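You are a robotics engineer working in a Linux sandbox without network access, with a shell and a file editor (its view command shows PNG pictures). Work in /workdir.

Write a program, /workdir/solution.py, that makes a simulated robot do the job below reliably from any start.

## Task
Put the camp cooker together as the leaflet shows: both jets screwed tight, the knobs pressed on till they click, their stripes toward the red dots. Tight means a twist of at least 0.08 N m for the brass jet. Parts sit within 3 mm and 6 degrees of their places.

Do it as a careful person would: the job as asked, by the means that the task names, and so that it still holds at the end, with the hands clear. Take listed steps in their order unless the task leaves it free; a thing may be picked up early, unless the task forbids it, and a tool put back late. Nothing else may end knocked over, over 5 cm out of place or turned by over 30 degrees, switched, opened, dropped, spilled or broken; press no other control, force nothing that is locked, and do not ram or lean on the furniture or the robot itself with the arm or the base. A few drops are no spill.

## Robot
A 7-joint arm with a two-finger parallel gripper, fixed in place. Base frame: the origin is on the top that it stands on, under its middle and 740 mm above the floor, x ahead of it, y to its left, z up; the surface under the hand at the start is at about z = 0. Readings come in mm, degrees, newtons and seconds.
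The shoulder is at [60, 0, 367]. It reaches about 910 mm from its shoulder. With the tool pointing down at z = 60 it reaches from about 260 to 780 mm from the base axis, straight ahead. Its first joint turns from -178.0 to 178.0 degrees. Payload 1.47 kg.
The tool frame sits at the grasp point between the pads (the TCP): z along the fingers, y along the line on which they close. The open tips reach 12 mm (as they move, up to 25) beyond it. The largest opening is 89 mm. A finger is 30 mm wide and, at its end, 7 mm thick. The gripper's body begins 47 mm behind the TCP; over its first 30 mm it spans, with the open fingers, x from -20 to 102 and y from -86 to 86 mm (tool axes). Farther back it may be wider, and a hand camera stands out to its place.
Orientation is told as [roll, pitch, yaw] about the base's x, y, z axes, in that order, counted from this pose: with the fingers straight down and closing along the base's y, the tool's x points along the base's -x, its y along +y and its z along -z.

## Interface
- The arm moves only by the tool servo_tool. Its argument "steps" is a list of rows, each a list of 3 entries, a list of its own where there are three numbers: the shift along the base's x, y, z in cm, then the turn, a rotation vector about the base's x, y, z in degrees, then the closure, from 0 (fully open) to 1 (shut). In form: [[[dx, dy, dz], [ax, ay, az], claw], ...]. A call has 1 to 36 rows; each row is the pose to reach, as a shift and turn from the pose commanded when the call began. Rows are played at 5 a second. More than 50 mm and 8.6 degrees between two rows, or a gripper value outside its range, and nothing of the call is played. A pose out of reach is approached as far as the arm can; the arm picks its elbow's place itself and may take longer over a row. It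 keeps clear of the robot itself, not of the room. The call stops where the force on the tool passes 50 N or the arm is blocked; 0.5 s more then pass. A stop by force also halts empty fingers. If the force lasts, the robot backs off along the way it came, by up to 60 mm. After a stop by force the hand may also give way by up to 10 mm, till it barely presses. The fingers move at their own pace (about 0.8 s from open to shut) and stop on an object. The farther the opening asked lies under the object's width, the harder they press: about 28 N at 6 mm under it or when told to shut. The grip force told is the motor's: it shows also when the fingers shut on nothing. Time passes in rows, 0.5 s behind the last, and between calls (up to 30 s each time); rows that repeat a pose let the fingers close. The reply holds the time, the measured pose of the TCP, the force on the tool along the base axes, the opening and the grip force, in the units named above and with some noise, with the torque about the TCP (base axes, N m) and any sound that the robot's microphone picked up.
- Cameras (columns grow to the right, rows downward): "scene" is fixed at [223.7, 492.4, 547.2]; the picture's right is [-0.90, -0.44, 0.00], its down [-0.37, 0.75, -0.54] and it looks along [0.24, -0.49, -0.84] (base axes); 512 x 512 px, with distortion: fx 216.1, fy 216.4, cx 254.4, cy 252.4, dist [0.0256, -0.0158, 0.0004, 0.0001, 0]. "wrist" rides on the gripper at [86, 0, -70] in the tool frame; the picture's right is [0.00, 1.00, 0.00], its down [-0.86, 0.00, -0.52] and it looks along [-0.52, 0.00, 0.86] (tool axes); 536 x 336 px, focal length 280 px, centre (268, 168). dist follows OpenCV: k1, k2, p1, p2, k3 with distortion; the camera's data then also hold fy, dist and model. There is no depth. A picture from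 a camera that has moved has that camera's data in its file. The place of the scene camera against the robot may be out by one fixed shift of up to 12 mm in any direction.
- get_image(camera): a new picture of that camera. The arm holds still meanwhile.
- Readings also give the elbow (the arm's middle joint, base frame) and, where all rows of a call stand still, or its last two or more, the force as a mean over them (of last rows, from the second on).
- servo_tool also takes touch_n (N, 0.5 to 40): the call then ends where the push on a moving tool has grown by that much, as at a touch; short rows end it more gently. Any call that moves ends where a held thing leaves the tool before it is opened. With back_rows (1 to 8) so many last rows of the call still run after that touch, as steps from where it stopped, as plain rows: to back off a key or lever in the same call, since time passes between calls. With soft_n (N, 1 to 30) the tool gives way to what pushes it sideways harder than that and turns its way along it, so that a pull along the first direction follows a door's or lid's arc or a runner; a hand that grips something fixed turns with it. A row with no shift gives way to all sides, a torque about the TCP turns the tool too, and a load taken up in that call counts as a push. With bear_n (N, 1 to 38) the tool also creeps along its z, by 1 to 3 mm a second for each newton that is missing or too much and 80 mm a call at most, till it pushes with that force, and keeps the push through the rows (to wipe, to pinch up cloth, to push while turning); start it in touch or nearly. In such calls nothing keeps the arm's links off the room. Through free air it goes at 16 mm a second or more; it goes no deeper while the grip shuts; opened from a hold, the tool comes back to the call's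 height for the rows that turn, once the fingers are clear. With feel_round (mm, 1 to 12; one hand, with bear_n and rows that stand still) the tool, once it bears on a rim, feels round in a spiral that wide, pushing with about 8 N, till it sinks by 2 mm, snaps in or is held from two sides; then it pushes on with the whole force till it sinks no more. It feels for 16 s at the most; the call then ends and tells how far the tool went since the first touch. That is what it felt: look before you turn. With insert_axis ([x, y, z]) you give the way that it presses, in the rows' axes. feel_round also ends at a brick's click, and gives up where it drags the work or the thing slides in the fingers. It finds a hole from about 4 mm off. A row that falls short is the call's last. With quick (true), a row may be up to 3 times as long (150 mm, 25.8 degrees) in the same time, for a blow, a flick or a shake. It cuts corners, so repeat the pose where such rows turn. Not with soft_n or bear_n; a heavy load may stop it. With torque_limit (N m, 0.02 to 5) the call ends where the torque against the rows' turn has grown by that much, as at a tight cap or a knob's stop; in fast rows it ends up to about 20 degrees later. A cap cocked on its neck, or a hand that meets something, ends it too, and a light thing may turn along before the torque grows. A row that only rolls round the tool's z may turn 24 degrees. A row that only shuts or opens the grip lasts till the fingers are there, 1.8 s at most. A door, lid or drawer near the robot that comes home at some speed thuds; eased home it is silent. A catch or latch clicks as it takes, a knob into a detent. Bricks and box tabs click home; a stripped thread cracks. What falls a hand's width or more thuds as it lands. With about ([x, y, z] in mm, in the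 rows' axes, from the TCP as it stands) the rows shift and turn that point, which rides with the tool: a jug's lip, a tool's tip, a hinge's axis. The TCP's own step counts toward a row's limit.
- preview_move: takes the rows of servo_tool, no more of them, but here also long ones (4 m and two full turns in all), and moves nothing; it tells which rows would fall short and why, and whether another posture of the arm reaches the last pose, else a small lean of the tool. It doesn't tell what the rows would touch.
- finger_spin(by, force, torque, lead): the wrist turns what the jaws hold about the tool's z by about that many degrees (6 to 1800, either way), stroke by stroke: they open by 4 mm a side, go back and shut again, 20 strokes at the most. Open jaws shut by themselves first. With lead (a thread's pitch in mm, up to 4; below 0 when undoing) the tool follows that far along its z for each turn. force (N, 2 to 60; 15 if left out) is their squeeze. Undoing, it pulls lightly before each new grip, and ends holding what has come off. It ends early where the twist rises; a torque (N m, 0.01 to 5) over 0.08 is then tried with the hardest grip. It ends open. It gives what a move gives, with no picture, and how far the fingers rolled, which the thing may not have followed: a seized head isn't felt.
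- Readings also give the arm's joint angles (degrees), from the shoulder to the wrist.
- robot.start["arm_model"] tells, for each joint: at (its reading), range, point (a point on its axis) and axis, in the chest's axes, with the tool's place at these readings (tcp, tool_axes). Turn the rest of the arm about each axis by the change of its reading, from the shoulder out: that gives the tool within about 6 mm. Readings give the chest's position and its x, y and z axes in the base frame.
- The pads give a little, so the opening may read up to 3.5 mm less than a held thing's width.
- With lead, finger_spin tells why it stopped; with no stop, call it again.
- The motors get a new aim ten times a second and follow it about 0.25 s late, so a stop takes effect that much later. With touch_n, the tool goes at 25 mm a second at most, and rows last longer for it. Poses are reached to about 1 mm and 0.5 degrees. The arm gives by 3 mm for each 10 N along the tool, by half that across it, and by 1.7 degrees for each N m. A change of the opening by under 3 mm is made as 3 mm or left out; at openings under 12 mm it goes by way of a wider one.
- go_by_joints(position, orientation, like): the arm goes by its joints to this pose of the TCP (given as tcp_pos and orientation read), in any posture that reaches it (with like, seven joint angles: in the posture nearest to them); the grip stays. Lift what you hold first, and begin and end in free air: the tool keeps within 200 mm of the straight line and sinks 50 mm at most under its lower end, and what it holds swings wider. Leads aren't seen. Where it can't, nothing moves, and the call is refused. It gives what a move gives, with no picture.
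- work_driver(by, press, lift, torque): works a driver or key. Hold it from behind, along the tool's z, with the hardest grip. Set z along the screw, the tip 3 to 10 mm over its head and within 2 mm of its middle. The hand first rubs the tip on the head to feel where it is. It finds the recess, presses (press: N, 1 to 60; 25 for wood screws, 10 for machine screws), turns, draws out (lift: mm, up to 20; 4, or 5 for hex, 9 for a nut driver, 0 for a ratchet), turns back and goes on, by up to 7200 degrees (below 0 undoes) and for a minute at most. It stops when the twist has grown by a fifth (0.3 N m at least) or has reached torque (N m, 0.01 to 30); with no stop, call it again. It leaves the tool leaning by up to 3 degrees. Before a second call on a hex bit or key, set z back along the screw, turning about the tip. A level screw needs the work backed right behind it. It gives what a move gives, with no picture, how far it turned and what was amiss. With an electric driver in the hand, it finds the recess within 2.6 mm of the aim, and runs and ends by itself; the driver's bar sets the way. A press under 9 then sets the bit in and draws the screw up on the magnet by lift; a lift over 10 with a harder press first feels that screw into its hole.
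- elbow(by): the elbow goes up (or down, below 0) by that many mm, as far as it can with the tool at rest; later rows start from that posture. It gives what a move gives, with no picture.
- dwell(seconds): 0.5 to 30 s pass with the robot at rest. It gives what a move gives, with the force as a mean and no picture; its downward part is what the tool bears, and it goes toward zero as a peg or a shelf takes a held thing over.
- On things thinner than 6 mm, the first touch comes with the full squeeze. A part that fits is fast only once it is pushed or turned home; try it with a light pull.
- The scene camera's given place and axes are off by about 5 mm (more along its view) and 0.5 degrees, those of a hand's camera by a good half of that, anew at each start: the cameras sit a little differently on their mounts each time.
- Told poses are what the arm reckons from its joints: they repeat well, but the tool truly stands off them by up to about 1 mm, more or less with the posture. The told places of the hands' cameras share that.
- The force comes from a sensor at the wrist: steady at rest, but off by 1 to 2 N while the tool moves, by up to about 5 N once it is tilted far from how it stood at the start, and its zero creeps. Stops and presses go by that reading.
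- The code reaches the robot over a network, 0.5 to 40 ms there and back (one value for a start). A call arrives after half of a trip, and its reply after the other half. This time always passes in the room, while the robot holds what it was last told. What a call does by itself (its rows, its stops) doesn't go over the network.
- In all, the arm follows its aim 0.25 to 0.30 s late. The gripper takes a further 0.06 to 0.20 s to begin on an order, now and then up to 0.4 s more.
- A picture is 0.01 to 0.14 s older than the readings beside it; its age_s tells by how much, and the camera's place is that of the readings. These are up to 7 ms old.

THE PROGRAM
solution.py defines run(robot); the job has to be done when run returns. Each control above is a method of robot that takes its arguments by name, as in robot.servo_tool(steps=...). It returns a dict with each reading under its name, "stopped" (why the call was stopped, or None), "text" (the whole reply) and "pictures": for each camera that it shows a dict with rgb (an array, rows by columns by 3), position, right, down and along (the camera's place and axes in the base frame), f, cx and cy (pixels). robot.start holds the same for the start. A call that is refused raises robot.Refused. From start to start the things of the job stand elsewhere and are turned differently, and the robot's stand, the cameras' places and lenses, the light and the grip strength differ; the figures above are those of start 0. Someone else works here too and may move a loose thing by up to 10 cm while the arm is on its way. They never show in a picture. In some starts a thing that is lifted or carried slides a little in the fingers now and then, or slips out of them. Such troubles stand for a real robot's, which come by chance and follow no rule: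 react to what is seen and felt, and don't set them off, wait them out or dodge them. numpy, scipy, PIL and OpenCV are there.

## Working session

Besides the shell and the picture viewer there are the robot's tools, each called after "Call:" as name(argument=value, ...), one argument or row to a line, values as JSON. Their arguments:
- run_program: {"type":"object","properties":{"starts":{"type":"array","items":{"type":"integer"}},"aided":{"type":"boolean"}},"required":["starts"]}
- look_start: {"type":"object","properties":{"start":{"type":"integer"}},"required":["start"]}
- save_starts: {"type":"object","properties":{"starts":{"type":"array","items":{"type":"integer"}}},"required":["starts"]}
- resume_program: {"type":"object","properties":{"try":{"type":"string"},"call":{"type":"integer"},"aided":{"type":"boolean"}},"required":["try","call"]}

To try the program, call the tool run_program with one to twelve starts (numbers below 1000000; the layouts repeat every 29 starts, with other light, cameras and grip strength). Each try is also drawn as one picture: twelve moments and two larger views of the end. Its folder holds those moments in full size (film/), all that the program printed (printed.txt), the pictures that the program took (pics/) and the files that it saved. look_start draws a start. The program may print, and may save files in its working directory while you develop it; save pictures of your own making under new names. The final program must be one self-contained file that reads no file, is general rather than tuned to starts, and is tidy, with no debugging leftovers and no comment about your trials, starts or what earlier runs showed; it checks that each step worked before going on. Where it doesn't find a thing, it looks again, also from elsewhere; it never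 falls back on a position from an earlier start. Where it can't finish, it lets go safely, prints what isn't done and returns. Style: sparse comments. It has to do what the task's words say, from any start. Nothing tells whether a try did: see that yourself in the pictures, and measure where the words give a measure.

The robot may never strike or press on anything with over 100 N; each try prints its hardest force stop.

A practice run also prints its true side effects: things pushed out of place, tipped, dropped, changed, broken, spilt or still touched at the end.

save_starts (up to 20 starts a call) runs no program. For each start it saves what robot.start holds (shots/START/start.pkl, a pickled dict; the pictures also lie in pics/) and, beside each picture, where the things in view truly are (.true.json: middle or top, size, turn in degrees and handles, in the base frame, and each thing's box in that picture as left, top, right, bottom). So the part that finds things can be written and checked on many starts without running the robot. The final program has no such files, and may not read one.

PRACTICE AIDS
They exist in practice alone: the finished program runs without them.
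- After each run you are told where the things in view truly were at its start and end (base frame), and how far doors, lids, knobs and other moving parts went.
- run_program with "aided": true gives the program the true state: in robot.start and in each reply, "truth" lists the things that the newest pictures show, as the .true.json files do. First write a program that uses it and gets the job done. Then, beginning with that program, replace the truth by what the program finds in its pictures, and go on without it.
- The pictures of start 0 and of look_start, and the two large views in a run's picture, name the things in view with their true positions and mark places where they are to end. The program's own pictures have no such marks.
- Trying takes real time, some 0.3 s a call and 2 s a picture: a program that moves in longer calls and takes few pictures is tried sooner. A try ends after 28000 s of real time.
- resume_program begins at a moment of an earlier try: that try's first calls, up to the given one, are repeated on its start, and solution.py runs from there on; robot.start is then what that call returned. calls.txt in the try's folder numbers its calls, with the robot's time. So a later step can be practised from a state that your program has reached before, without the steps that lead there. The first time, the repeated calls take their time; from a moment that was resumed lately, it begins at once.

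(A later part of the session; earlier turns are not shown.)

View /workdir/v/a.png

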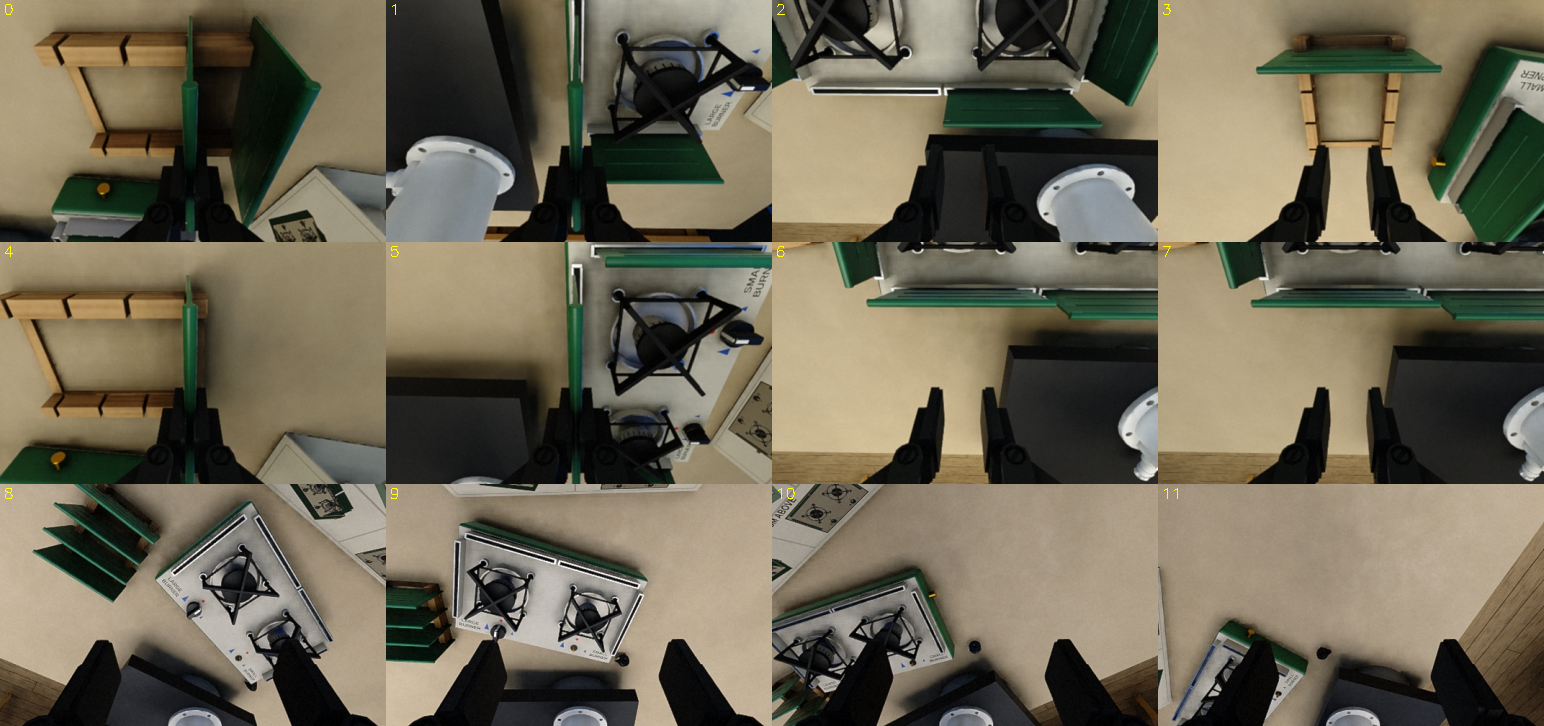

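```bash
cd /workdir && wc -l src/*.py && cat src/a_arm.py src/b_view.py
```

```text
  182 src/a_arm.py
  153 src/b_view.py
   60 src/c_shapes.py
   58 src/d_case.py
  109 src/e_parts.py
   89 src/f_find.py
  126 src/g_room.py
  341 src/h_job.py
 1118 total
"""Assemble the camp cooker with the hand's camera and the wrist's force sensor.

Lengths are in mm and angles in degrees. A tool pose is a point, a heading (the side
that the hand's camera stands out to) and a lean about the closing line, toward the camera.
"""
from collections import namedtuple

import cv2
import numpy as np
from scipy.optimize import least_squares
from scipy.spatial.transform import Rotation

UP = np.array([0.0, 0.0, 1.0])
SHOULDER = np.array([60.0, 0.0, 367.0])
POST = np.array([-110.0, 160.0, 0.0])
Pose = namedtuple('Pose', 'p heading lean')


class Trouble(Exception):
    """A step did not work."""


class Lost(Trouble):
    """Things are not where they were seen."""


class Frame(namedtuple('Frame', 'p R')):
    """A place and its axes."""

    def place(self, points):
        return np.asarray(points, float) @ self.R.T + self.p

    def local(self, points):
        return (np.asarray(points, float) - self.p) @ self.R

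    def __mul__(self, other):
        return Frame(self.place(other.p), self.R @ other.R)

    def inverse(self):
        return Frame(-self.p @ self.R, self.R.T)

    @property
    def yaw(self):
        return np.degrees(np.arctan2(self.R[1, 0], self.R[0, 0]))

    @property
    def tilt(self):
        return np.degrees(np.arccos(min(self.R[2, 2], 1.0)))


def upright(x, y, z=0.0, yaw=0.0):
    return Frame(np.array([x, y, z], float), turn('z', yaw))


def wrap(angle, period=360.0):
    return (angle + period / 2) % period - period / 2


def turn(axis, angle):
    return Rotation.from_euler(axis, angle, degrees=True).as_matrix()


def unit(angle):
    return np.array([np.cos(np.radians(angle)), np.sin(np.radians(angle)), 0.0])


def axes(heading, lean):
    return turn('z', heading) @ turn('y', lean) @ np.diag([1.0, -1.0, -1.0])


def polar(p):
    x, y = p[0] - SHOULDER[0], p[1]
    return np.hypot(x, y), np.degrees(np.arctan2(y, x))


def from_polar(radius, bearing, z):
    return SHOULDER * [1, 1, 0] + radius * unit(bearing) + z * UP


def twist(pose):
    """The roll of the last joint that a pose needs, roughly."""
    return wrap(pose.heading - polar(pose.p)[1])


def raised(pose, dz):
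    return pose._replace(p=pose.p + dz * UP)


def wrist_point(pose):
    """Where the sixth joint stands when the elbow is upright."""
    z = axes(pose.heading, pose.lean)[:, 2]
    top = pose.p - 247 * z
    out = unit(polar(top)[1])
    out = out - z * (out @ z)
    return top - 76 * out / np.linalg.norm(out)


def strain(pose):
    """By how much a pose is too near, too far, or brings the elbow too close to the stand's post."""
    wrist = wrist_point(pose)
    (radius, bearing), span = polar(wrist), np.linalg.norm(wrist - SHOULDER)
    rise = np.arctan2(wrist[2] - SHOULDER[2], radius) + np.arccos(np.clip((span ** 2 - 34700) / (595 * span), -1, 1))
    elbow = from_polar(298 * np.cos(rise), bearing, 0)
    return max(0.0, 146 - radius, span - 625, (125 - np.linalg.norm(elbow - POST)) / 2)


def eased(pose):
    """The pose, shifted outward or inward till the arm takes it without strain."""
    radius, bearing = polar(pose.p)
    while strain(pose) > 0:
        pose = pose._replace(p=pose.p + unit(bearing) * (3 if radius < 450 else -3))
    return pose


def tool_at(pose):
    return Frame(pose.p, axes(pose.heading, pose.lean))


def straight(a, b, step):
    dh, dl = wrap(b.heading - a.heading), b.lean - a.lean
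    n = int(max(np.linalg.norm(b.p - a.p) / step, np.hypot(dh, dl) / 7.5)) + 1
    return [Pose(a.p + (b.p - a.p) * t, a.heading + dh * t, a.lean + dl * t) for t in np.arange(1, n + 1) / n]


class Arm:
    """Plays absolute poses, keeping track of the pose that is commanded."""

    def __init__(self, robot):
        self.robot = robot
        self.claw, self.heard = 0.0, ''
        self.read(robot.start)
        self.aim = self.tool

    def read(self, reply):
        self.tool = Frame(np.array(reply['tcp_pos'], float), turn('xyz', reply['orientation']) @ np.diag([-1.0, 1.0, -1.0]))
        self.width = reply['width']
        self.force = np.array(reply['wrist_force'], float)
        self.heard += str(reply.get('heard', ''))
        return reply

    @property
    def pose(self):
        x, y, _ = self.aim.R.T
        return Pose(self.aim.p.copy(), np.degrees(np.arctan2(y[0], -y[1])), -np.degrees(np.arcsin(x[2])))

    def play(self, poses, **options):
        """Returns why the arm stopped, or None."""
        tools = [tool_at(pose) for pose in poses]
        for first in range(0, len(tools), 36):
            rows = [[((tool.p - self.aim.p) / 10).tolist(), Rotation.from_matrix(tool.R @ self.aim.R.T).as_rotvec(degrees=True).tolist(),
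                     self.claw] for tool in tools[first:first + 36]]
            reply = self.read(self.robot.servo_tool(steps=rows, **options))
            self.aim = tools[first + len(rows) - 1]
            if reply['stopped'] or 'out of reach' in reply['text']:
                self.aim = self.tool
                return reply['stopped'] or 'out of reach'
        return None

    def follow(self, poses):
        stopped = self.play(poses)
        if stopped:
            raise Trouble(stopped)

    def line(self, goal, step=20.0):
        self.follow(straight(self.pose, goal, step) + [goal])

    def touch(self, goal, step=2.0, force=4.0):
        """Moves toward the goal, and tells whether something was in the way."""
        return self.play(straight(self.pose, goal, step), touch_n=force) is not None

    def hop(self, pose):
        """Goes by the joints, so that the elbow ends upright."""
        orientation = Rotation.from_matrix(axes(pose.heading, pose.lean) @ np.diag([-1, 1, -1])).as_euler('xyz', degrees=True)
        like = [polar(pose.p)[1], -20, 0, 140, 0, 50, -twist(pose)]
        reply = self.read(self.robot.go_by_joints(position=pose.p.tolist(), orientation=orientation.tolist(), like=like))
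        self.aim = self.tool if reply['stopped'] else tool_at(pose)
        if reply['stopped']:
            raise Trouble(reply['stopped'])

    def jaws(self, opening):
        self.claw = float(np.clip(1 - opening / 89.0, 0, 1))
        self.play([self.pose])


# ---------------------------------------------------------------- pictures

def finger_reach(opening):
    """How far the fingertips reach beyond the TCP."""
    return np.sqrt(55.0 ** 2 - ((opening - 18) / 2) ** 2) - 30


class View:
    """One picture of the hand's camera, and what is read from it."""

    def __init__(self, picture, tool, opening):
        self.rgb = cv2.GaussianBlur(picture['rgb'].astype(np.float32), (0, 0), 0.6)
        R = np.column_stack([picture[k] for k in ('right', 'down', 'along')])
        self.told = Frame(np.array(picture['position'], float), Rotation.from_matrix(R).as_matrix())
        self.camera, self.tool = self.told, tool
        self.f, self.centre = picture['f'], np.array([picture['cx'], picture['cy']]) - 0.5
        self.opening = opening
        self.correct(np.zeros(6))

    def correct(self, mount):
        """Applies the camera's error on its mount and masks the fingers."""
        self.camera = self.told * Frame(mount[:3], Rotation.from_rotvec(mount[3:], degrees=True).as_matrix())
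        self.free = np.zeros(self.rgb.shape[:2], np.float32)
        self.free[4:-4, 4:-4] = 1
        inner, tip = self.opening / 2, finger_reach(self.opening)
        margin = 0.7 if mount.any() else 3.0
        for side in (-1, 1):
            corners = [(x * (15 + margin), side * (inner + y), tip + z) for x in (-1, 1)
                       for y, z in ((-margin, margin), (7 + margin, margin), (16 + margin, -20), (-margin, -60), (34, -60))]
            hull = cv2.convexHull(self.project(self.tool.place(corners)).round().astype(np.int32))
            cv2.fillConvexPoly(self.free, hull, 0)

    def project(self, points):
        q = self.camera.local(points)
        return q[..., :2] / np.maximum(q[..., 2:], 1.0) * self.f + self.centre

    def on_plane(self, pixels, z):
        rays = np.insert((np.asarray(pixels) - self.centre) / self.f, 2, 1, axis=-1) @ self.camera.R.T
        return self.camera.p + rays * ((z - self.camera.p[2]) / np.minimum(rays[..., 2:], -1e-3))

    @staticmethod
    def sample(image, pixels, mode=cv2.INTER_LINEAR):
        maps = np.atleast_2d(pixels.T).T.astype(np.float32).reshape(len(pixels), -1, 2)
        return cv2.remap(image, maps, None, mode).reshape(pixels.shape[:-1] + image.shape[2:])

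    def sees(self, points):
        return self.sample(self.free, self.project(points), cv2.INTER_NEAREST) > 0

    def edges(self, rows, reach):
        """Looks across each model edge for the picture's edge: its pixel, normal and strength."""
        points, outward, along, polarity = rows[:, :3], rows[:, 3:6], rows[:, 6:9], rows[:, 9:]
        at = self.project(points)
        normal = (self.project(points + 0.1 * along) - at)[:, ::-1] * [-1, 1]
        normal /= np.linalg.norm(normal, axis=1, keepdims=True) + 1e-9
        normal *= np.where(((self.project(points + 0.1 * outward) - at) * normal).sum(1, keepdims=True) < 0, -1, 1)
        offsets = np.arange(-reach - 1, reach + 1.01, 0.5)
        profile = self.sample(self.rgb, at[:, None] + offsets[:, None] * normal[:, None], cv2.INTER_CUBIC)
        step, offsets = profile[:, 2:] - profile[:, :-2], offsets[1:-1]
        slope = np.where(polarity == 0, np.sqrt((step ** 2).mean(2)), polarity * step.mean(2))
        peak = (slope[:, 1:-1] >= slope[:, 2:]) & (slope[:, 1:-1] > slope[:, :-2])
        merit = peak * np.sqrt(np.maximum(slope[:, 1:-1], 0)) * np.exp(-0.7 * (offsets[1:-1] / reach) ** 2)
        k = merit.argmax(1) + 1
        a, b, c = (slope[np.arange(len(k)), k + i] for i in (-1, 0, 1))
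        found = at + normal * (offsets[k] + np.clip(0.25 * (a - c) / (a - 2 * b + c - 1e-6), -0.5, 0.5))[:, None]
        return found, normal, b * (merit.max(1) > 0)


def moved(rows, frame):
    return np.column_stack([frame.place(rows[:, :3]), rows[:, 3:6] @ frame.R.T, rows[:, 6:9] @ frame.R.T, rows[:, 9]])


def match(view, shape, frame, reach, masked=True):
    """The shape's points that have an edge near, their misses in pixels, the misses' gradients, and the count in view."""
    rows = moved(shape(frame.local(view.camera.p)), frame)
    rows = rows[view.sees(rows[:, :3]) | (not masked)]
    if not len(rows):
        return np.zeros((0, 3)), np.zeros(0), np.zeros((0, 3)), 0
    found, normal, strength = view.edges(rows, reach)
    keep = (strength > 5) & ((view.sample(view.free, found, cv2.INTER_NEAREST) > 0) | (not masked))
    points, found, normal = rows[keep, :3], found[keep], normal[keep]
    q = view.camera.local(points)
    gradient = np.column_stack([normal, -(normal * q[:, :2]).sum(1) / q[:, 2]]) * view.f / q[:, 2:]
    return points, ((view.project(points) - found) * normal).sum(1), gradient @ view.camera.R.T, len(rows)


def lever(points, gradient, centre, R):
    """How the misses change with a shift and a turn about the centre, along the axes R."""
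    return np.column_stack([gradient @ R, np.radians(np.cross(points - centre, gradient) @ R)])


def robust_step(jacobian, miss, scale, spread, taken):
    step = np.zeros(len(spread))
    stiffness = (0.3 + scale) ** 2 / np.maximum(spread, 1e-4) ** 2
    for i in range(6):
        weighted = jacobian.T / (1 + ((miss + jacobian @ step) / (scale * (3, 2, 1)[min(i, 2)])) ** 2) ** 2
        step = -np.linalg.solve(weighted @ jacobian + np.diag(stiffness), weighted @ miss + stiffness * taken)
    return step


def nudged(frame, step, pivot):
    R = Rotation.from_rotvec(pivot.R @ step[3:], degrees=True).as_matrix()
    return Frame(pivot.p + pivot.R @ step[:3] + R @ (frame.p - pivot.p), R @ frame.R)


def agreement(shape, frame, views):
    """The share of the shape's visible edges that the pictures show where they should be."""
    found = [match(view, shape, frame, 1.5) for view in views]
    return sum((np.abs(m[1]) < 0.9).sum() for m in found) / max(sum(m[3] for m in found), 12)


def fit(shape, frame, views, spread, reaches=(5, 3, 2, 1.5, 1.5), pivot=None):
    """Moves the shape onto the pictures' edges; spread tells how free each shift and turn is."""
    pivot, taken, start = pivot or frame, np.zeros(6), frame
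    for reach in reaches:
        points, miss, gradient = (np.concatenate(part) for part in list(zip(*(match(v, shape, frame, reach) for v in views)))[:3])
        centre = pivot.p + pivot.R @ taken[:3]
        taken = taken + robust_step(lever(points, gradient, centre, pivot.R), miss, reach / 3, np.array(spread, float), taken)
        frame = nudged(start, taken, pivot)
    return frame, agreement(shape, frame, views)


def calibrate(shape, frames, views):
    """Finds the camera's error on its mount, and the shape's place, from where each view alone puts the shape."""
    spread = np.array([20, 20, 0.2, 1e-3, 1e-3, 5, 3, 3, 3, 0.3, 0.3, 0.3])
    start = upright(*frames[0].p[:2], 0, frames[0].yaw)
    models = [shape(alone.local(view.camera.p))[:, :3] for view, alone in zip(views, frames)]
    models = [model[view.sees(alone.place(model))] for view, alone, model in zip(views, frames, models)]
    pixels = [view.project(alone.place(model)) for view, alone, model in zip(views, frames, models)]

    def apply(x):
        for view in views:
            view.correct(x[6:])
        return nudged(start, x[:6], start)

    def misses(x):
        frame = apply(x * spread)
        return np.concatenate([x] + [(v.project(frame.place(m)) - u).ravel() for v, m, u in zip(views, models, pixels)])

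    taken = least_squares(misses, np.zeros(12), max_nfev=8).x * spread
    for reach in (3, 2, 1.5, 1.5):
        frame, jacobians, offsets = apply(taken), [], []
        for view in views:
            points, miss, gradient, _ = match(view, shape, frame, reach)
            jacobians.append(np.column_stack([lever(points, gradient, frame.p, start.R),
                                              -lever(points, gradient, view.camera.p, view.camera.R)]))
            offsets.append(miss)
            points, miss, gradient, _ = match(view, open_fingers, view.tool, reach, masked=False)
            jacobians.append(np.column_stack([np.zeros((len(miss), 6)), -lever(points, gradient, view.camera.p, view.camera.R)]))
            offsets.append(miss)
        taken = taken + robust_step(np.vstack(jacobians), np.concatenate(offsets), reach / 3, spread, taken)
    return apply(taken), taken[6:]
```

```bash
cd /workdir && cat src/c_shapes.py src/d_case.py src/e_parts.py
```

```text
# ---------------------------------------------------------------- shapes
# A shape maps the eye's place to rows of: point, outward, along, polarity (1: darker inside).

def circle(radius, z, count, polarity=0, at=(0, 0)):
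    angles = (np.arange(count) + 0.5) * 2 * np.pi / count
    outward = np.column_stack([np.cos(angles), np.sin(angles), 0 * angles])
    return np.column_stack([outward * radius + [*at, z], outward, np.cross(UP, outward), 0 * angles + polarity])


def stroke(a, b, outward, count, polarity):
    a, b = np.array(a, float), np.array(b, float)
    points = np.linspace(a, b, count + 2)[1:-1]
    return np.column_stack([points, np.tile([*outward, *(b - a) / np.linalg.norm(b - a), polarity], (count, 1))])


def polygon(corners, z, counts, polarity):
    points = [np.array([*c, z], float) for c in corners]
    return np.vstack([stroke(a, b, np.cross(b - a, UP) / np.linalg.norm(b - a), n, polarity)
                      for a, b, n in zip(points, points[1:] + points[:1], counts * 2)])


def rectangle(x, y, half_x, half_y, z, counts, polarity):
    return polygon([(x - half_x, y - half_y), (x + half_x, y - half_y), (x + half_x, y + half_y), (x - half_x, y + half_y)],
                   z, counts, polarity)


def outline(eye, profile, count, polarity):
    """The silhouette, from above, of a turned part with the given radii at the given heights."""
    rings = np.array([circle(radius, z, count, polarity) for radius, z in profile])
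    slant = ((rings[..., :3] - eye) * rings[..., 3:6]).sum(2) / (eye[2] - rings[..., 2])
    return rings[slant.argmax(0), np.arange(count)]


def rod(eye, a, b, radius, count, polarity=1):
    a, b = np.array(a, float), np.array(b, float)
    side = np.cross(b - a, a - eye)
    side /= np.linalg.norm(side) + 1e-9
    return np.vstack([stroke(a + s * radius * side, b + s * radius * side, s * side, count, polarity) for s in (-1, 1)])


def bar(eye, a, b, half_width, height, count):
    """The silhouette of a level bar whose top runs from a to b."""
    a, b = np.array(a, float), np.array(b, float)
    side = np.cross(b - a, UP) / np.linalg.norm(b - a)
    rows = []
    for outward in (side, -side):
        shift = outward * half_width - UP * height * ((eye - a) @ outward > half_width)
        rows.append(stroke(a + shift, b + shift, outward, count, 1))
    return np.vstack(rows)


def open_fingers(eye):
    return np.vstack([rows for s in (-1, 1) for rows in (
        stroke((-11, s * 44.3, 10.45), (12, s * 44.3, 10.45), UP, 10, 1),
        stroke((-13.8, s * 44.3, 7), (-13.8, s * 44.3, -24), (-1, 0, 0), 10, 1),
        stroke((15, s * 47.5, 10.65), (15, s * 51, 10.65), UP, 6, 1),
        stroke((15, s * 51.9, 9), (15, s * 51.9, -3), (0, s, 0), 6, 1),
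        stroke((15, s * 53, -10), (15, s * 53, -28), (0, s, 0), 6, 1))])


DECK, BURNER_Y, SPINDLE_Y, DOT_Y = 55.3, 9.1, -85.0, -62.0
SIDES = (-80.0, 80.0)
SLOTS = ((-159.9, 5.1, 90.0), (159.9, 5.1, 90.0), (-75.9, 91.0, 0.0), (75.9, 91.0, 0.0))
SLOT_TOP = 73.1
CORNERS = ((41, 41), (-41, 41), (-41, -41), (41, -41))


def case_edges():
    rows = [stroke((-160, -104.4, DECK), (160, -104.4, DECK), (0, -1, 0), 24, -1)]
    for x in SIDES:
        rows += [circle(2.9, DECK, 12, 1, (x, DOT_Y)), circle(8, DECK, 16, 1, (x, SPINDLE_Y)),
                 polygon([(x - 30.6, -90.75), (x - 21.2, -90.75), (x - 25.9, -76)], DECK, [3, 4, 4], 1),
                 polygon([(x + 23.3, -89.8), (x + 28.5, -89.8), (x + 25.9, -81.5)], DECK, [2, 3, 3], 1)]
        rows += [circle(5.1, 63.1, 10, 1, (x + dx, BURNER_Y + dy)) for dx, dy in CORNERS]
    for x, y, yaw in SLOTS:
        rows.append(moved(rectangle(0, 0, 71, 2.9, SLOT_TOP, [16, 2], 1), upright(x, y, 0, yaw)))
    return np.vstack(rows)


CASE_EDGES = case_edges()


def case_shape(eye):
    return CASE_EDGES


def marks(view):
    """The red and the blue spots of a picture, as places on the deck."""
    red, green, blue = view.rgb.transpose(2, 0, 1)
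    spots = []
    for tint in ((red - np.maximum(green, blue)) / (red + 20), (blue - red) / (blue + 20)):
        _, _, stats, centres = cv2.connectedComponentsWithStats(((tint > 0.27) * view.free).astype(np.uint8))
        places = view.on_plane(centres[1:], DECK)
        area = stats[1:, 4] * (np.linalg.norm(places - view.camera.p, axis=1) / view.f) ** 2
        spots.append(places[(stats[1:, 4] >= 3) & (area > 5) & (area < 160)])
    return spots


def find_case(views):
    """Tries every red dot with a blue flame mark at the right distance; the best fit and its agreement."""
    best = None, 0.0
    flame = np.array([-25.9, -85.8 - DOT_Y, 0])
    for view in views:
        dots, flames = marks(view)
        for dot in dots[:40]:
            for way in flames - dot:
                if abs(np.linalg.norm(way) - np.linalg.norm(flame)) > 3.5:
                    continue
                yaw = np.degrees(np.arctan2(way[1], way[0]) - np.arctan2(flame[1], flame[0]))
                for x in SIDES:
                    guess = upright(*(dot - turn('z', yaw) @ [x, DOT_Y, 0])[:2], 0, yaw)
                    frame, _ = fit(case_shape, guess, [view], (10, 10, 4, 0.3, 0.3, 5), (10, 8, 6, 4, 3, 2, 1.5))
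                    merit = (np.abs(match(view, case_shape, frame, 1.5)[1]) < 0.9).sum() / len(CASE_EDGES)
                    if merit > best[1]:
                        best = frame, merit
    return best


def jet_shape(eye):
    return outline(eye, [(7.8, 0.3), (7.8, 10.7), (6.4, 11.9)], 32, 0)


def dish_shape(eye):
    return np.vstack([circle(45.15, 14, 48), circle(42.6, 14, 48), circle(15.7, 2, 32)])


def ring_shape(radius):
    return lambda eye: np.vstack([circle(radius, 34, 48), circle(16.2, 34, 28)])


def cap_shape(radius):
    return lambda eye: outline(eye, [(radius, 7), (radius, 13)], 48, 1)


def knob_shape(eye):
    """The stripe points along x."""
    base = outline(eye, [(14.7, 0.3), (14.7, 10.4)], 32, 1)
    fin = rectangle(0, 0, 14.3, 3.7, 25, [10, 4], 1)
    sight = base[:, :3] - eye
    behind_fin = [np.all(np.abs(eye[:2] + sight[:, :2] * ((z - eye[2]) / sight[:, 2:])) < [15, 4.5], axis=1) for z in range(11, 26, 2)]
    sight = fin[:, :3] - eye
    clear = np.linalg.norm(eye[:2] + sight[:, :2] * ((10.4 - eye[2]) / sight[:, 2:]), axis=1) > 15.5
    far = (sight * fin[:, 3:6]).sum(1) > 0
    return np.vstack([base[~np.any(behind_fin, axis=0)], fin[clear & far], rectangle(7.5, 0, 6.05, 2.05, 25, [7, 2], -1)])


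def support_shape(eye):
    rows = []
    for (x, y), (x2, y2) in zip(CORNERS, CORNERS[1:] + CORNERS[:1]):
        rows += [bar(eye, (x / 10, y / 10, 61.5), (x, y, 61.5), 2.35, 10, 7), rod(eye, (x, y, 28), (x2, y2, 28), 1.8, 7)]
        if np.hypot(x - eye[0], y - eye[1]) > 0.25 * eye[2]:
            rows.append(rod(eye, (x, y, -3), (x, y, 50), 2.75, 7))
    return np.vstack(rows)


def bead_ends(eye):
    return np.vstack([stroke((end, y - 0.7, z), (end, y + 0.7, z), (np.sign(end), 0, 0), 6, 0)
                      for end in (-70, 70) for z in [82 + (-2.4 if (eye[0] - end) * end > 0 else 2.4)] for y in (-1.8, 1.8)])


def shield_shape(eye):
    """The bead along the top and, from the side, the upright edges."""
    rows = [rod(eye, (-70, 0, 82), (70, 0, 82), 3, 24, 0), bead_ends(eye)]
    if abs(eye[1]) > 15:
        rows += [stroke((end, 0, 25), (end, 0, 78), (np.sign(end), 0, 0), 14, 0) for end in (-70, 70)]
    return np.vstack(rows)


def spokes(inside, outside, count=12):
    return [(inside * unit(a), outside * unit(a)) for a in np.arange(count) * 360 / count]


def flanks(a, b, width, count):
    side = np.cross(np.subtract(b, a), UP)
    side *= width / np.linalg.norm(side)
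    return [(p, p + s * side) for p in np.linspace(a, b, count) for s in (-1, 1)]


# A sketch finds a thing from above: at a height, a tint is stronger at the first point of each pair.
Sketch = namedtuple('Sketch', 'tint contrast height pairs yaws')
# A hold: the fingertips' place on the part (lowest corner's height), the tool's heading there, the part's
# width there, and how far the fingers shift along the part when the tool leans.
Hold = namedtuple('Hold', 'x y tips heading width shift')


class Kind:
    """symmetry is the least turn that leaves the part the same; entry is how far it goes down into its seat."""

    def __init__(self, name, shape, half, height, symmetry, entry, holds, sketch):
        self.name, self.shape, self.half, self.height = name, shape, half, height
        self.symmetry, self.entry, self.holds, self.sketch = symmetry, entry, holds, sketch
        self.spare_holds = []
        if len(half) == 1:
            self.blocks, rim = [(0, 0, 0, 0, 0, half[0], height)], circle(half[0], 0, 16)
        else:
            self.blocks, rim = [(0, 0, 0, *half, 0, height)], rectangle(0, 0, *half, 0, [12, 8], 0)
        self.points = np.vstack([rim[:, :3], rim[:, :3] + height * UP])


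def ring(name, radius):
    return Kind(name, ring_shape(radius + 0.05), (radius,), 34, 0, 12.5, [Hold(0, 0, 19, 0, 2 * radius, 0)],
                Sketch('pale', 0.1, 34, spokes(radius - 3, radius + 4) + spokes(19, 12, 8), [0]))


def cap(name, radius):
    return Kind(name, cap_shape(radius - 0.1), (radius,), 15, 0, 7, [Hold(0, 0, 3.5, 0, 2 * radius, 6)],
                Sketch('dark', 0.5, 11, spokes(radius - 3, radius + 4), [0]))


JET = Kind('brass jet', jet_shape, (8,), 13, 0, 8, [Hold(0, 0, 2.5, 0, 16, 8)], Sketch('yellow', 0.4, 7, spokes(3, 14, 8), [0]))
DISH = Kind('drip dish', dish_shape, (45,), 14, 0, 14, [Hold(0, y, 4.5, 0, 5, 0) for y in (42.5, -42.5)],
            Sketch('pale', 0.1, 4, spokes(21, 10) + spokes(36, 54), [0]))
RINGS = ring('large burner ring', 27), ring('small burner ring', 22)
CAPS = cap('large burner cap', 29), cap('small burner cap', 24)
SUPPORT = Kind('pan support', support_shape, (45, 45), 62, 90, 8, [Hold(0, 0, 48, 0, 37, 0)],
               Sketch('dark', 0.4, 58, [pair for x, y in CORNERS for pair in flanks((x / 3, y / 3, 0), (x * 0.8, y * 0.8, 0), 9, 3)],
                      range(0, 90, 5)))
SUPPORT.blocks = [(0, 0, 45, 58, 0, 3, 62), (0, 0, -45, 58, 0, 3, 62), (0, 0, 0, 41, 41, 3, 31)]
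KNOB = Kind('gas knob', knob_shape, (15,), 25, 360, 9, [Hold(0, 0, 11.3, heading, 10, 8) for heading in (0, 180)],
            Sketch('dark', 0.5, 9, spokes(10, 22), [0]))
KNOB.spare_holds = [Hold(0, 0, 2.5, heading, 29.4, 8) for heading in range(0, 360, 30)]
SHIELD = Kind('wind shield', shield_shape, (70, 3), 85, 180, 18, [Hold(0, 0, 62, 0, 6, 0)],
              Sketch('green', 0.1, 88, flanks((-64, 0, 0), (64, 0, 0), 8, 8) + spokes(66, 78, 2) * 2, range(0, 180, 3)))
LEAFLET = Sketch('pale', 0.08, 2, [(p + [0, 6, 0], p - [0, 6, 0]) for p in np.linspace((-200, 0, 0), (200, 0, 0), 14)]
                 + [(np.array([s * 200, 8, 0]), np.array([s * 222, 8, 0])) for s in (-1, 1)] * 2, np.arange(-130, -49, 1.5))
```

```bash
cd /workdir && cat src/f_find.py src/g_room.py
```

```text
# ---------------------------------------------------------------- finding things

class TopView:
    """Pictures laid together on level planes, as if seen from straight above."""
    CELL, RIM = 2.0, 115

    def __init__(self, views, low, high):
        self.views, self.planes = views, {}
        self.points = np.stack(np.meshgrid(*(np.arange(a, b, self.CELL) for a, b in zip(low, high)), indexing='ij'), -1)

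    def tints(self, z):
        if z not in self.planes:
            points, total, weights = np.insert(self.points, 2, z, axis=-1), 0.0, 1e-12
            for view in self.views:
                pixels, rays = view.project(points), points - view.camera.p
                weight = view.sample(view.free, pixels) * 1e5 * rays[..., 2] ** 8 / (rays ** 2).sum(-1) ** 5
                total, weights = total + np.log(view.sample(view.rgb, pixels) + 8) * weight[..., None], weights + weight
            red, green, blue = np.where(weights > 1e-6, np.moveaxis(total, -1, 0) / weights, np.nan).astype(np.float32)
            yellow = (red + green) / 2 - blue
            self.planes[z] = {'dark': -green, 'yellow': yellow, 'pale': -yellow,
                              'green': (np.exp(green) - np.exp(red)) / np.exp(np.nanpercentile(green, 70))}
        return self.planes[z]

    def peaks(self, sketch, count, allowed=None):
        """The places that are most like the sketch, as (score, frame)."""
        tint = np.pad(self.tints(sketch.height)[sketch.tint] / sketch.contrast, self.RIM, constant_values=np.nan)
        rows, columns = self.points.shape[:2]
        best, yaws = np.full((rows, columns), -1, np.float32), np.zeros((rows, columns))
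        for yaw in sketch.yaws:
            score = np.zeros_like(best)
            for (i, j, _), (k, m, _) in np.round(np.array(sketch.pairs) @ turn('z', yaw).T / self.CELL).astype(int) + self.RIM:
                score += cv2.patchNaNs(np.clip(tint[i:i + rows, j:j + columns] - tint[k:k + rows, m:m + columns], -1, 1), 0)
            score = cv2.GaussianBlur(score / len(sketch.pairs), (0, 0), 0.7)
            yaws[score > best] = yaw
            best = np.maximum(best, score)
        if allowed is not None:
            best[~allowed] = -1
        found = []
        while len(found) < count and best.max() > 0.3:
            i, j = np.unravel_index(best.argmax(), best.shape)
            found.append((float(best[i, j]), upright(*self.points[i, j], 0, yaws[i, j])))
            best[max(i - 12, 0):i + 13, max(j - 12, 0):j + 13] = -1
        return found


def best_views(views, point, count=3):
    rays = np.array([point - view.camera.p for view in views])
    merit = [view.sees(point[None])[0] * ray[2] ** 4 / (ray @ ray) ** 3 for view, ray in zip(views, rays)]
    return [views[i] for i in np.argsort(merit)[::-1][:count] if merit[i] > 0.3 * max(merit)]


def measure(kind, frame, views, reaches=(4, 3, 2, 1.5)):
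    """Fits a part that stands about at the frame; a knob is tried in all directions."""
    spread = (5, 5, 0, 0, 0, 8 if kind.symmetry else 0)
    turns = range(0, 360, 20) if kind is KNOB else [0]
    fits = [fit(kind.shape, frame * upright(0, 0, 0, yaw), views, spread, reaches) for yaw in turns]
    return max(fits, key=lambda f: f[1] + (stripe_light(f[0], views) if kind is KNOB else 0))


def stripe_light(frame, views):
    """About 1 where the knob's white stripe shows, and 0 where it doesn't."""
    points = frame.place([[(x, 0, 25) for x in (4, 7.5, 11)], [(x, 0, 25) for x in (-4, -7.5, -11)]])
    lit, plain = np.mean([np.log(view.sample(view.rgb, view.project(points)).min(-1) + 20) for view in views], axis=0)
    return float(np.clip(lit - plain.mean(), 0, 1.2).mean())


Part = namedtuple('Part', 'kind frame')


def find_parts(top, wanted, allowed):
    """Up to the wanted number of each kind, from the surest down."""
    candidates = []
    for kind in {kind.name: kind for kind in wanted}.values():
        for score, frame in top.peaks(kind.sketch, wanted.count(kind) + 4, allowed):
            views = best_views(top.views, frame.p + kind.height * UP)
            if not views:
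                continue
            frame, share = measure(kind, frame._replace(p=frame.p + 6 * UP * (kind is SHIELD)), views)
            if score > 0.45 and share > 0.4:
                candidates.append((score * share, Part(kind, frame)))
    parts, wanted = [], list(wanted)
    for _, part in sorted(candidates, key=lambda c: -c[0]):
        apart = all(np.linalg.norm((part.frame.p - p.frame.p)[:2]) > max(min(part.kind.half), min(p.kind.half), 20) for p in parts)
        if apart and part.kind in wanted:
            wanted.remove(part.kind)
            parts.append(part)
    return parts


# ---------------------------------------------------------------- keeping clear
# A block stands on the table and is a row of: x, y, yaw, half length, half width, corner radius, top.

STAND_BLOCKS = [(-30, 41.5, 0, 167, 171.5, 0, 100), (60, 0, 0, 0, 0, 65, 420)]
CASE_BLOCKS = ([(6, 0, 0, 178, 105, 0, DECK)] + [(x, y, yaw, 74, 6, 0, SLOT_TOP) for x, y, yaw in SLOTS]
               + [(x, y, 0, 0, 0, radius, top) for x in SIDES
                  for y, radius, top in ((BURNER_Y, 14.5, 69), (BURNER_Y, 2.5, 77), (SPINDLE_Y, 3, 67))]
               + [(x + dx, BURNER_Y + dy, 0, 0, 0, 7, 63) for x in SIDES for dx, dy in CORNERS])
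LEAFLET_BLOCKS = [(0, (193 + y) / 2, 0, 212, (193 - y) / 2, 0, min(268, 2 * y + 30)) for y in range(0, 135, 15)]
RACK_BLOCKS = [(0, 0, 0, 58, 22, 0, 21)]
SLACK, SWING_RADIUS, DETOUR = 18.0, 340.0, 6.0
LEANS = sorted(range(-30, 31, 3), key=abs)


def blocks_at(rows, frame):
    rows = np.array(rows, float)
    rows[:, [0, 1, 6]] = upright(*frame.p, frame.yaw).place(rows[:, [0, 1, 6]])
    rows[:, 2] += frame.yaw
    return rows


def gap(blocks, points):
    """The least distance of the points from the blocks; heights are better known, so they count threefold."""
    middle = points[:, :2].mean(0)
    span = np.linalg.norm(points[:, :2] - middle, axis=1).max() + 40
    near = np.linalg.norm(blocks[:, :2] - middle, axis=1) < span + np.hypot(blocks[:, 3], blocks[:, 4]) + blocks[:, 5]
    x, y, yaw, length, width, radius, top = blocks[near & (blocks[:, 6] + 15 > points[:, 2].min())].T
    dx, dy, cos, sin = points[:, :1] - x, points[:, 1:2] - y, np.cos(np.radians(yaw)), np.sin(np.radians(yaw))
    u, v = np.abs(dx * cos + dy * sin) - length, np.abs(dy * cos - dx * sin) - width
    beside = np.hypot(np.maximum(u, 0), np.maximum(v, 0)) + np.minimum(np.maximum(u, v), 0) - radius
    return np.maximum(beside, 3 * (points[:, 2:] - top)).min(initial=40)


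def hand_points(opening):
    """The hand's undersides, from the fingertips up to the wrist, in the tool's frame."""
    inner, tip = opening / 2, finger_reach(opening)
    faces = ((-15, 15, inner, inner + 7, tip, 5), (-15, 15, inner + 7, inner + 15, tip - 17, 8),
             (-15, 15, inner + 15, inner + 32, tip - 38, 10), (-22, 22, 0, inner + 42, -47, 15),
             (22, 103, 0, 13, -63, 7), (-40, 40, 0, 75, -75, 20), (-55, 55, 0, 75, -130, 28), (-70, 70, 0, 70, -200, 35))
    return np.array([(x, side * y, z) for x0, x1, y0, y1, z, step in faces for side in (-1, 1)
                     for x in np.linspace(x0, x1, int((x1 - x0) / step) + 2) for y in np.linspace(y0, y1, int((y1 - y0) / step) + 2)])


def grasp_pose(hold, frame, spin, lean):
    """The tool's pose for a hold on a part at the frame, with the hold turned by spin about the part's axis."""
    heading = frame.yaw + spin + hold.heading
    R, tip = axes(heading, lean), finger_reach(hold.width)
    p = (frame * upright(0, 0, 0, spin)).place([hold.x, hold.y, 0]) - R @ [hold.shift * np.clip(lean / 15, -1, 1), 0, tip - 6]
    p[2] = frame.p[2] + hold.tips - (R @ [15 * np.sign(lean), 0, tip])[2]
    return Pose(p, heading, lean)


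def side_look(shield):
    """A pose from which both ends of a shield and one of its faces show."""
    bearing = polar(shield.p)[1]
    heading = bearing + wrap(shield.yaw + 90 - bearing, 180)
    return Pose(shield.p + 160 * UP - 45 * unit(heading), heading, 0.0)


def best_spin(kind, hold, frame, lean, blocks, lift):
    """The cheapest way round to take or leave a part at the frame, as (cost, spin)."""
    hand, best = hand_points(hold.width + SLACK), (np.inf, 0)
    for spin in range(0, 360, kind.symmetry or 10):
        pose = grasp_pose(hold, frame, spin, lean)
        tight = max(strain(pose), strain(raised(pose, lift)))
        cost = (twist(pose) / 90) ** 2 + tight
        if abs(twist(pose)) < 155 and tight < 25 and cost < best[0]:
            room = gap(blocks, tool_at(pose).place(hand))
            if room > 1:
                best = min(best, (cost + max(0, 12 - room) ** 2 / 5, spin))
    return best


Plan = namedtuple('Plan', 'cost part seat hold lean take leave')


def plan_move(part, seat, blocks, holds, leans):
    """The cheapest hold, lean and turns that bring the part to the seat."""
    best = Plan(np.inf, part, seat, None, 0, 0, 0)
    for lean in leans:
        for hold in holds:
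            cost = abs(lean) / 3 + (lean / 12) ** 2
            if cost < best.cost:
                taking, take = best_spin(part.kind, hold, part.frame, lean, blocks, 10)
                leaving, leave = best_spin(part.kind, hold, seat, lean, blocks, part.kind.entry + 5)
                if cost + taking + leaving < best.cost:
                    best = Plan(cost + taking + leaving, part, seat, hold, lean, take, leave)
    return best


def plan_seating(part, seat, blocks):
    """A jet is screwed in about the tool's axis, so it must be held upright."""
    return plan_move(part, seat, blocks, part.kind.holds, [0] if part.kind is JET else LEANS)


def plan_detour(part, seat, blocks, table):
    """Sets the part down on a free spot between known places on the table, turned so that it can be seated from there."""
    spots = [(a + b) / 2 * [1, 1, 0] for i, a in enumerate(table) for b in table[i:] if 290 < polar(a + b - SHOULDER)[0] / 2 < 540]
    patch = np.vstack([circle(radius, 0, 16)[:, :3] for radius in (0, 25, 50)])
    spots.sort(key=lambda spot: -gap(blocks, patch + spot) + abs(polar(spot)[0] - 380) / 20)
    best = Plan(np.inf, part, seat, None, 0, 0, 0)
    for spot in spots[:3]:
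        for yaw in (90, -90):
            rest = upright(*spot, polar(spot)[1] + yaw)
            if gap(blocks, rest.place(part.kind.points)) > 15:
                plan = plan_move(part, rest, blocks, part.kind.holds + part.kind.spare_holds, LEANS)
                cost = plan.cost + plan_seating(Part(part.kind, rest), seat, blocks).cost + DETOUR
                if cost < best.cost:
                    best = plan._replace(cost=cost)
    return best


def way_out(pose, z):
    """Poses that go to the height z, and then to the circle on which the arm swings."""
    top = pose._replace(p=np.array([*pose.p[:2], z]))
    circle_pose = Pose(from_polar(SWING_RADIUS, polar(pose.p)[1], z), pose.heading, 0.0)
    return [eased(q) for q in straight(pose, top, 20) + [top]], [eased(q) for q in straight(eased(top), circle_pose, 33)]


def swing(a, b, step):
    """Poses on the circle from a to b that never roll past the last joint's stop."""
    ends = np.array([[polar(q.p)[1], twist(q)] for q in (a, b)])
    count = int(np.abs((ends[1] - ends[0]) / [step, 3 * step]).max()) + 1
    return [Pose(from_polar(SWING_RADIUS, bearing, b.p[2]), bearing + roll, 0.0) for bearing, roll in np.linspace(*ends, count + 1)[1:]]
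```

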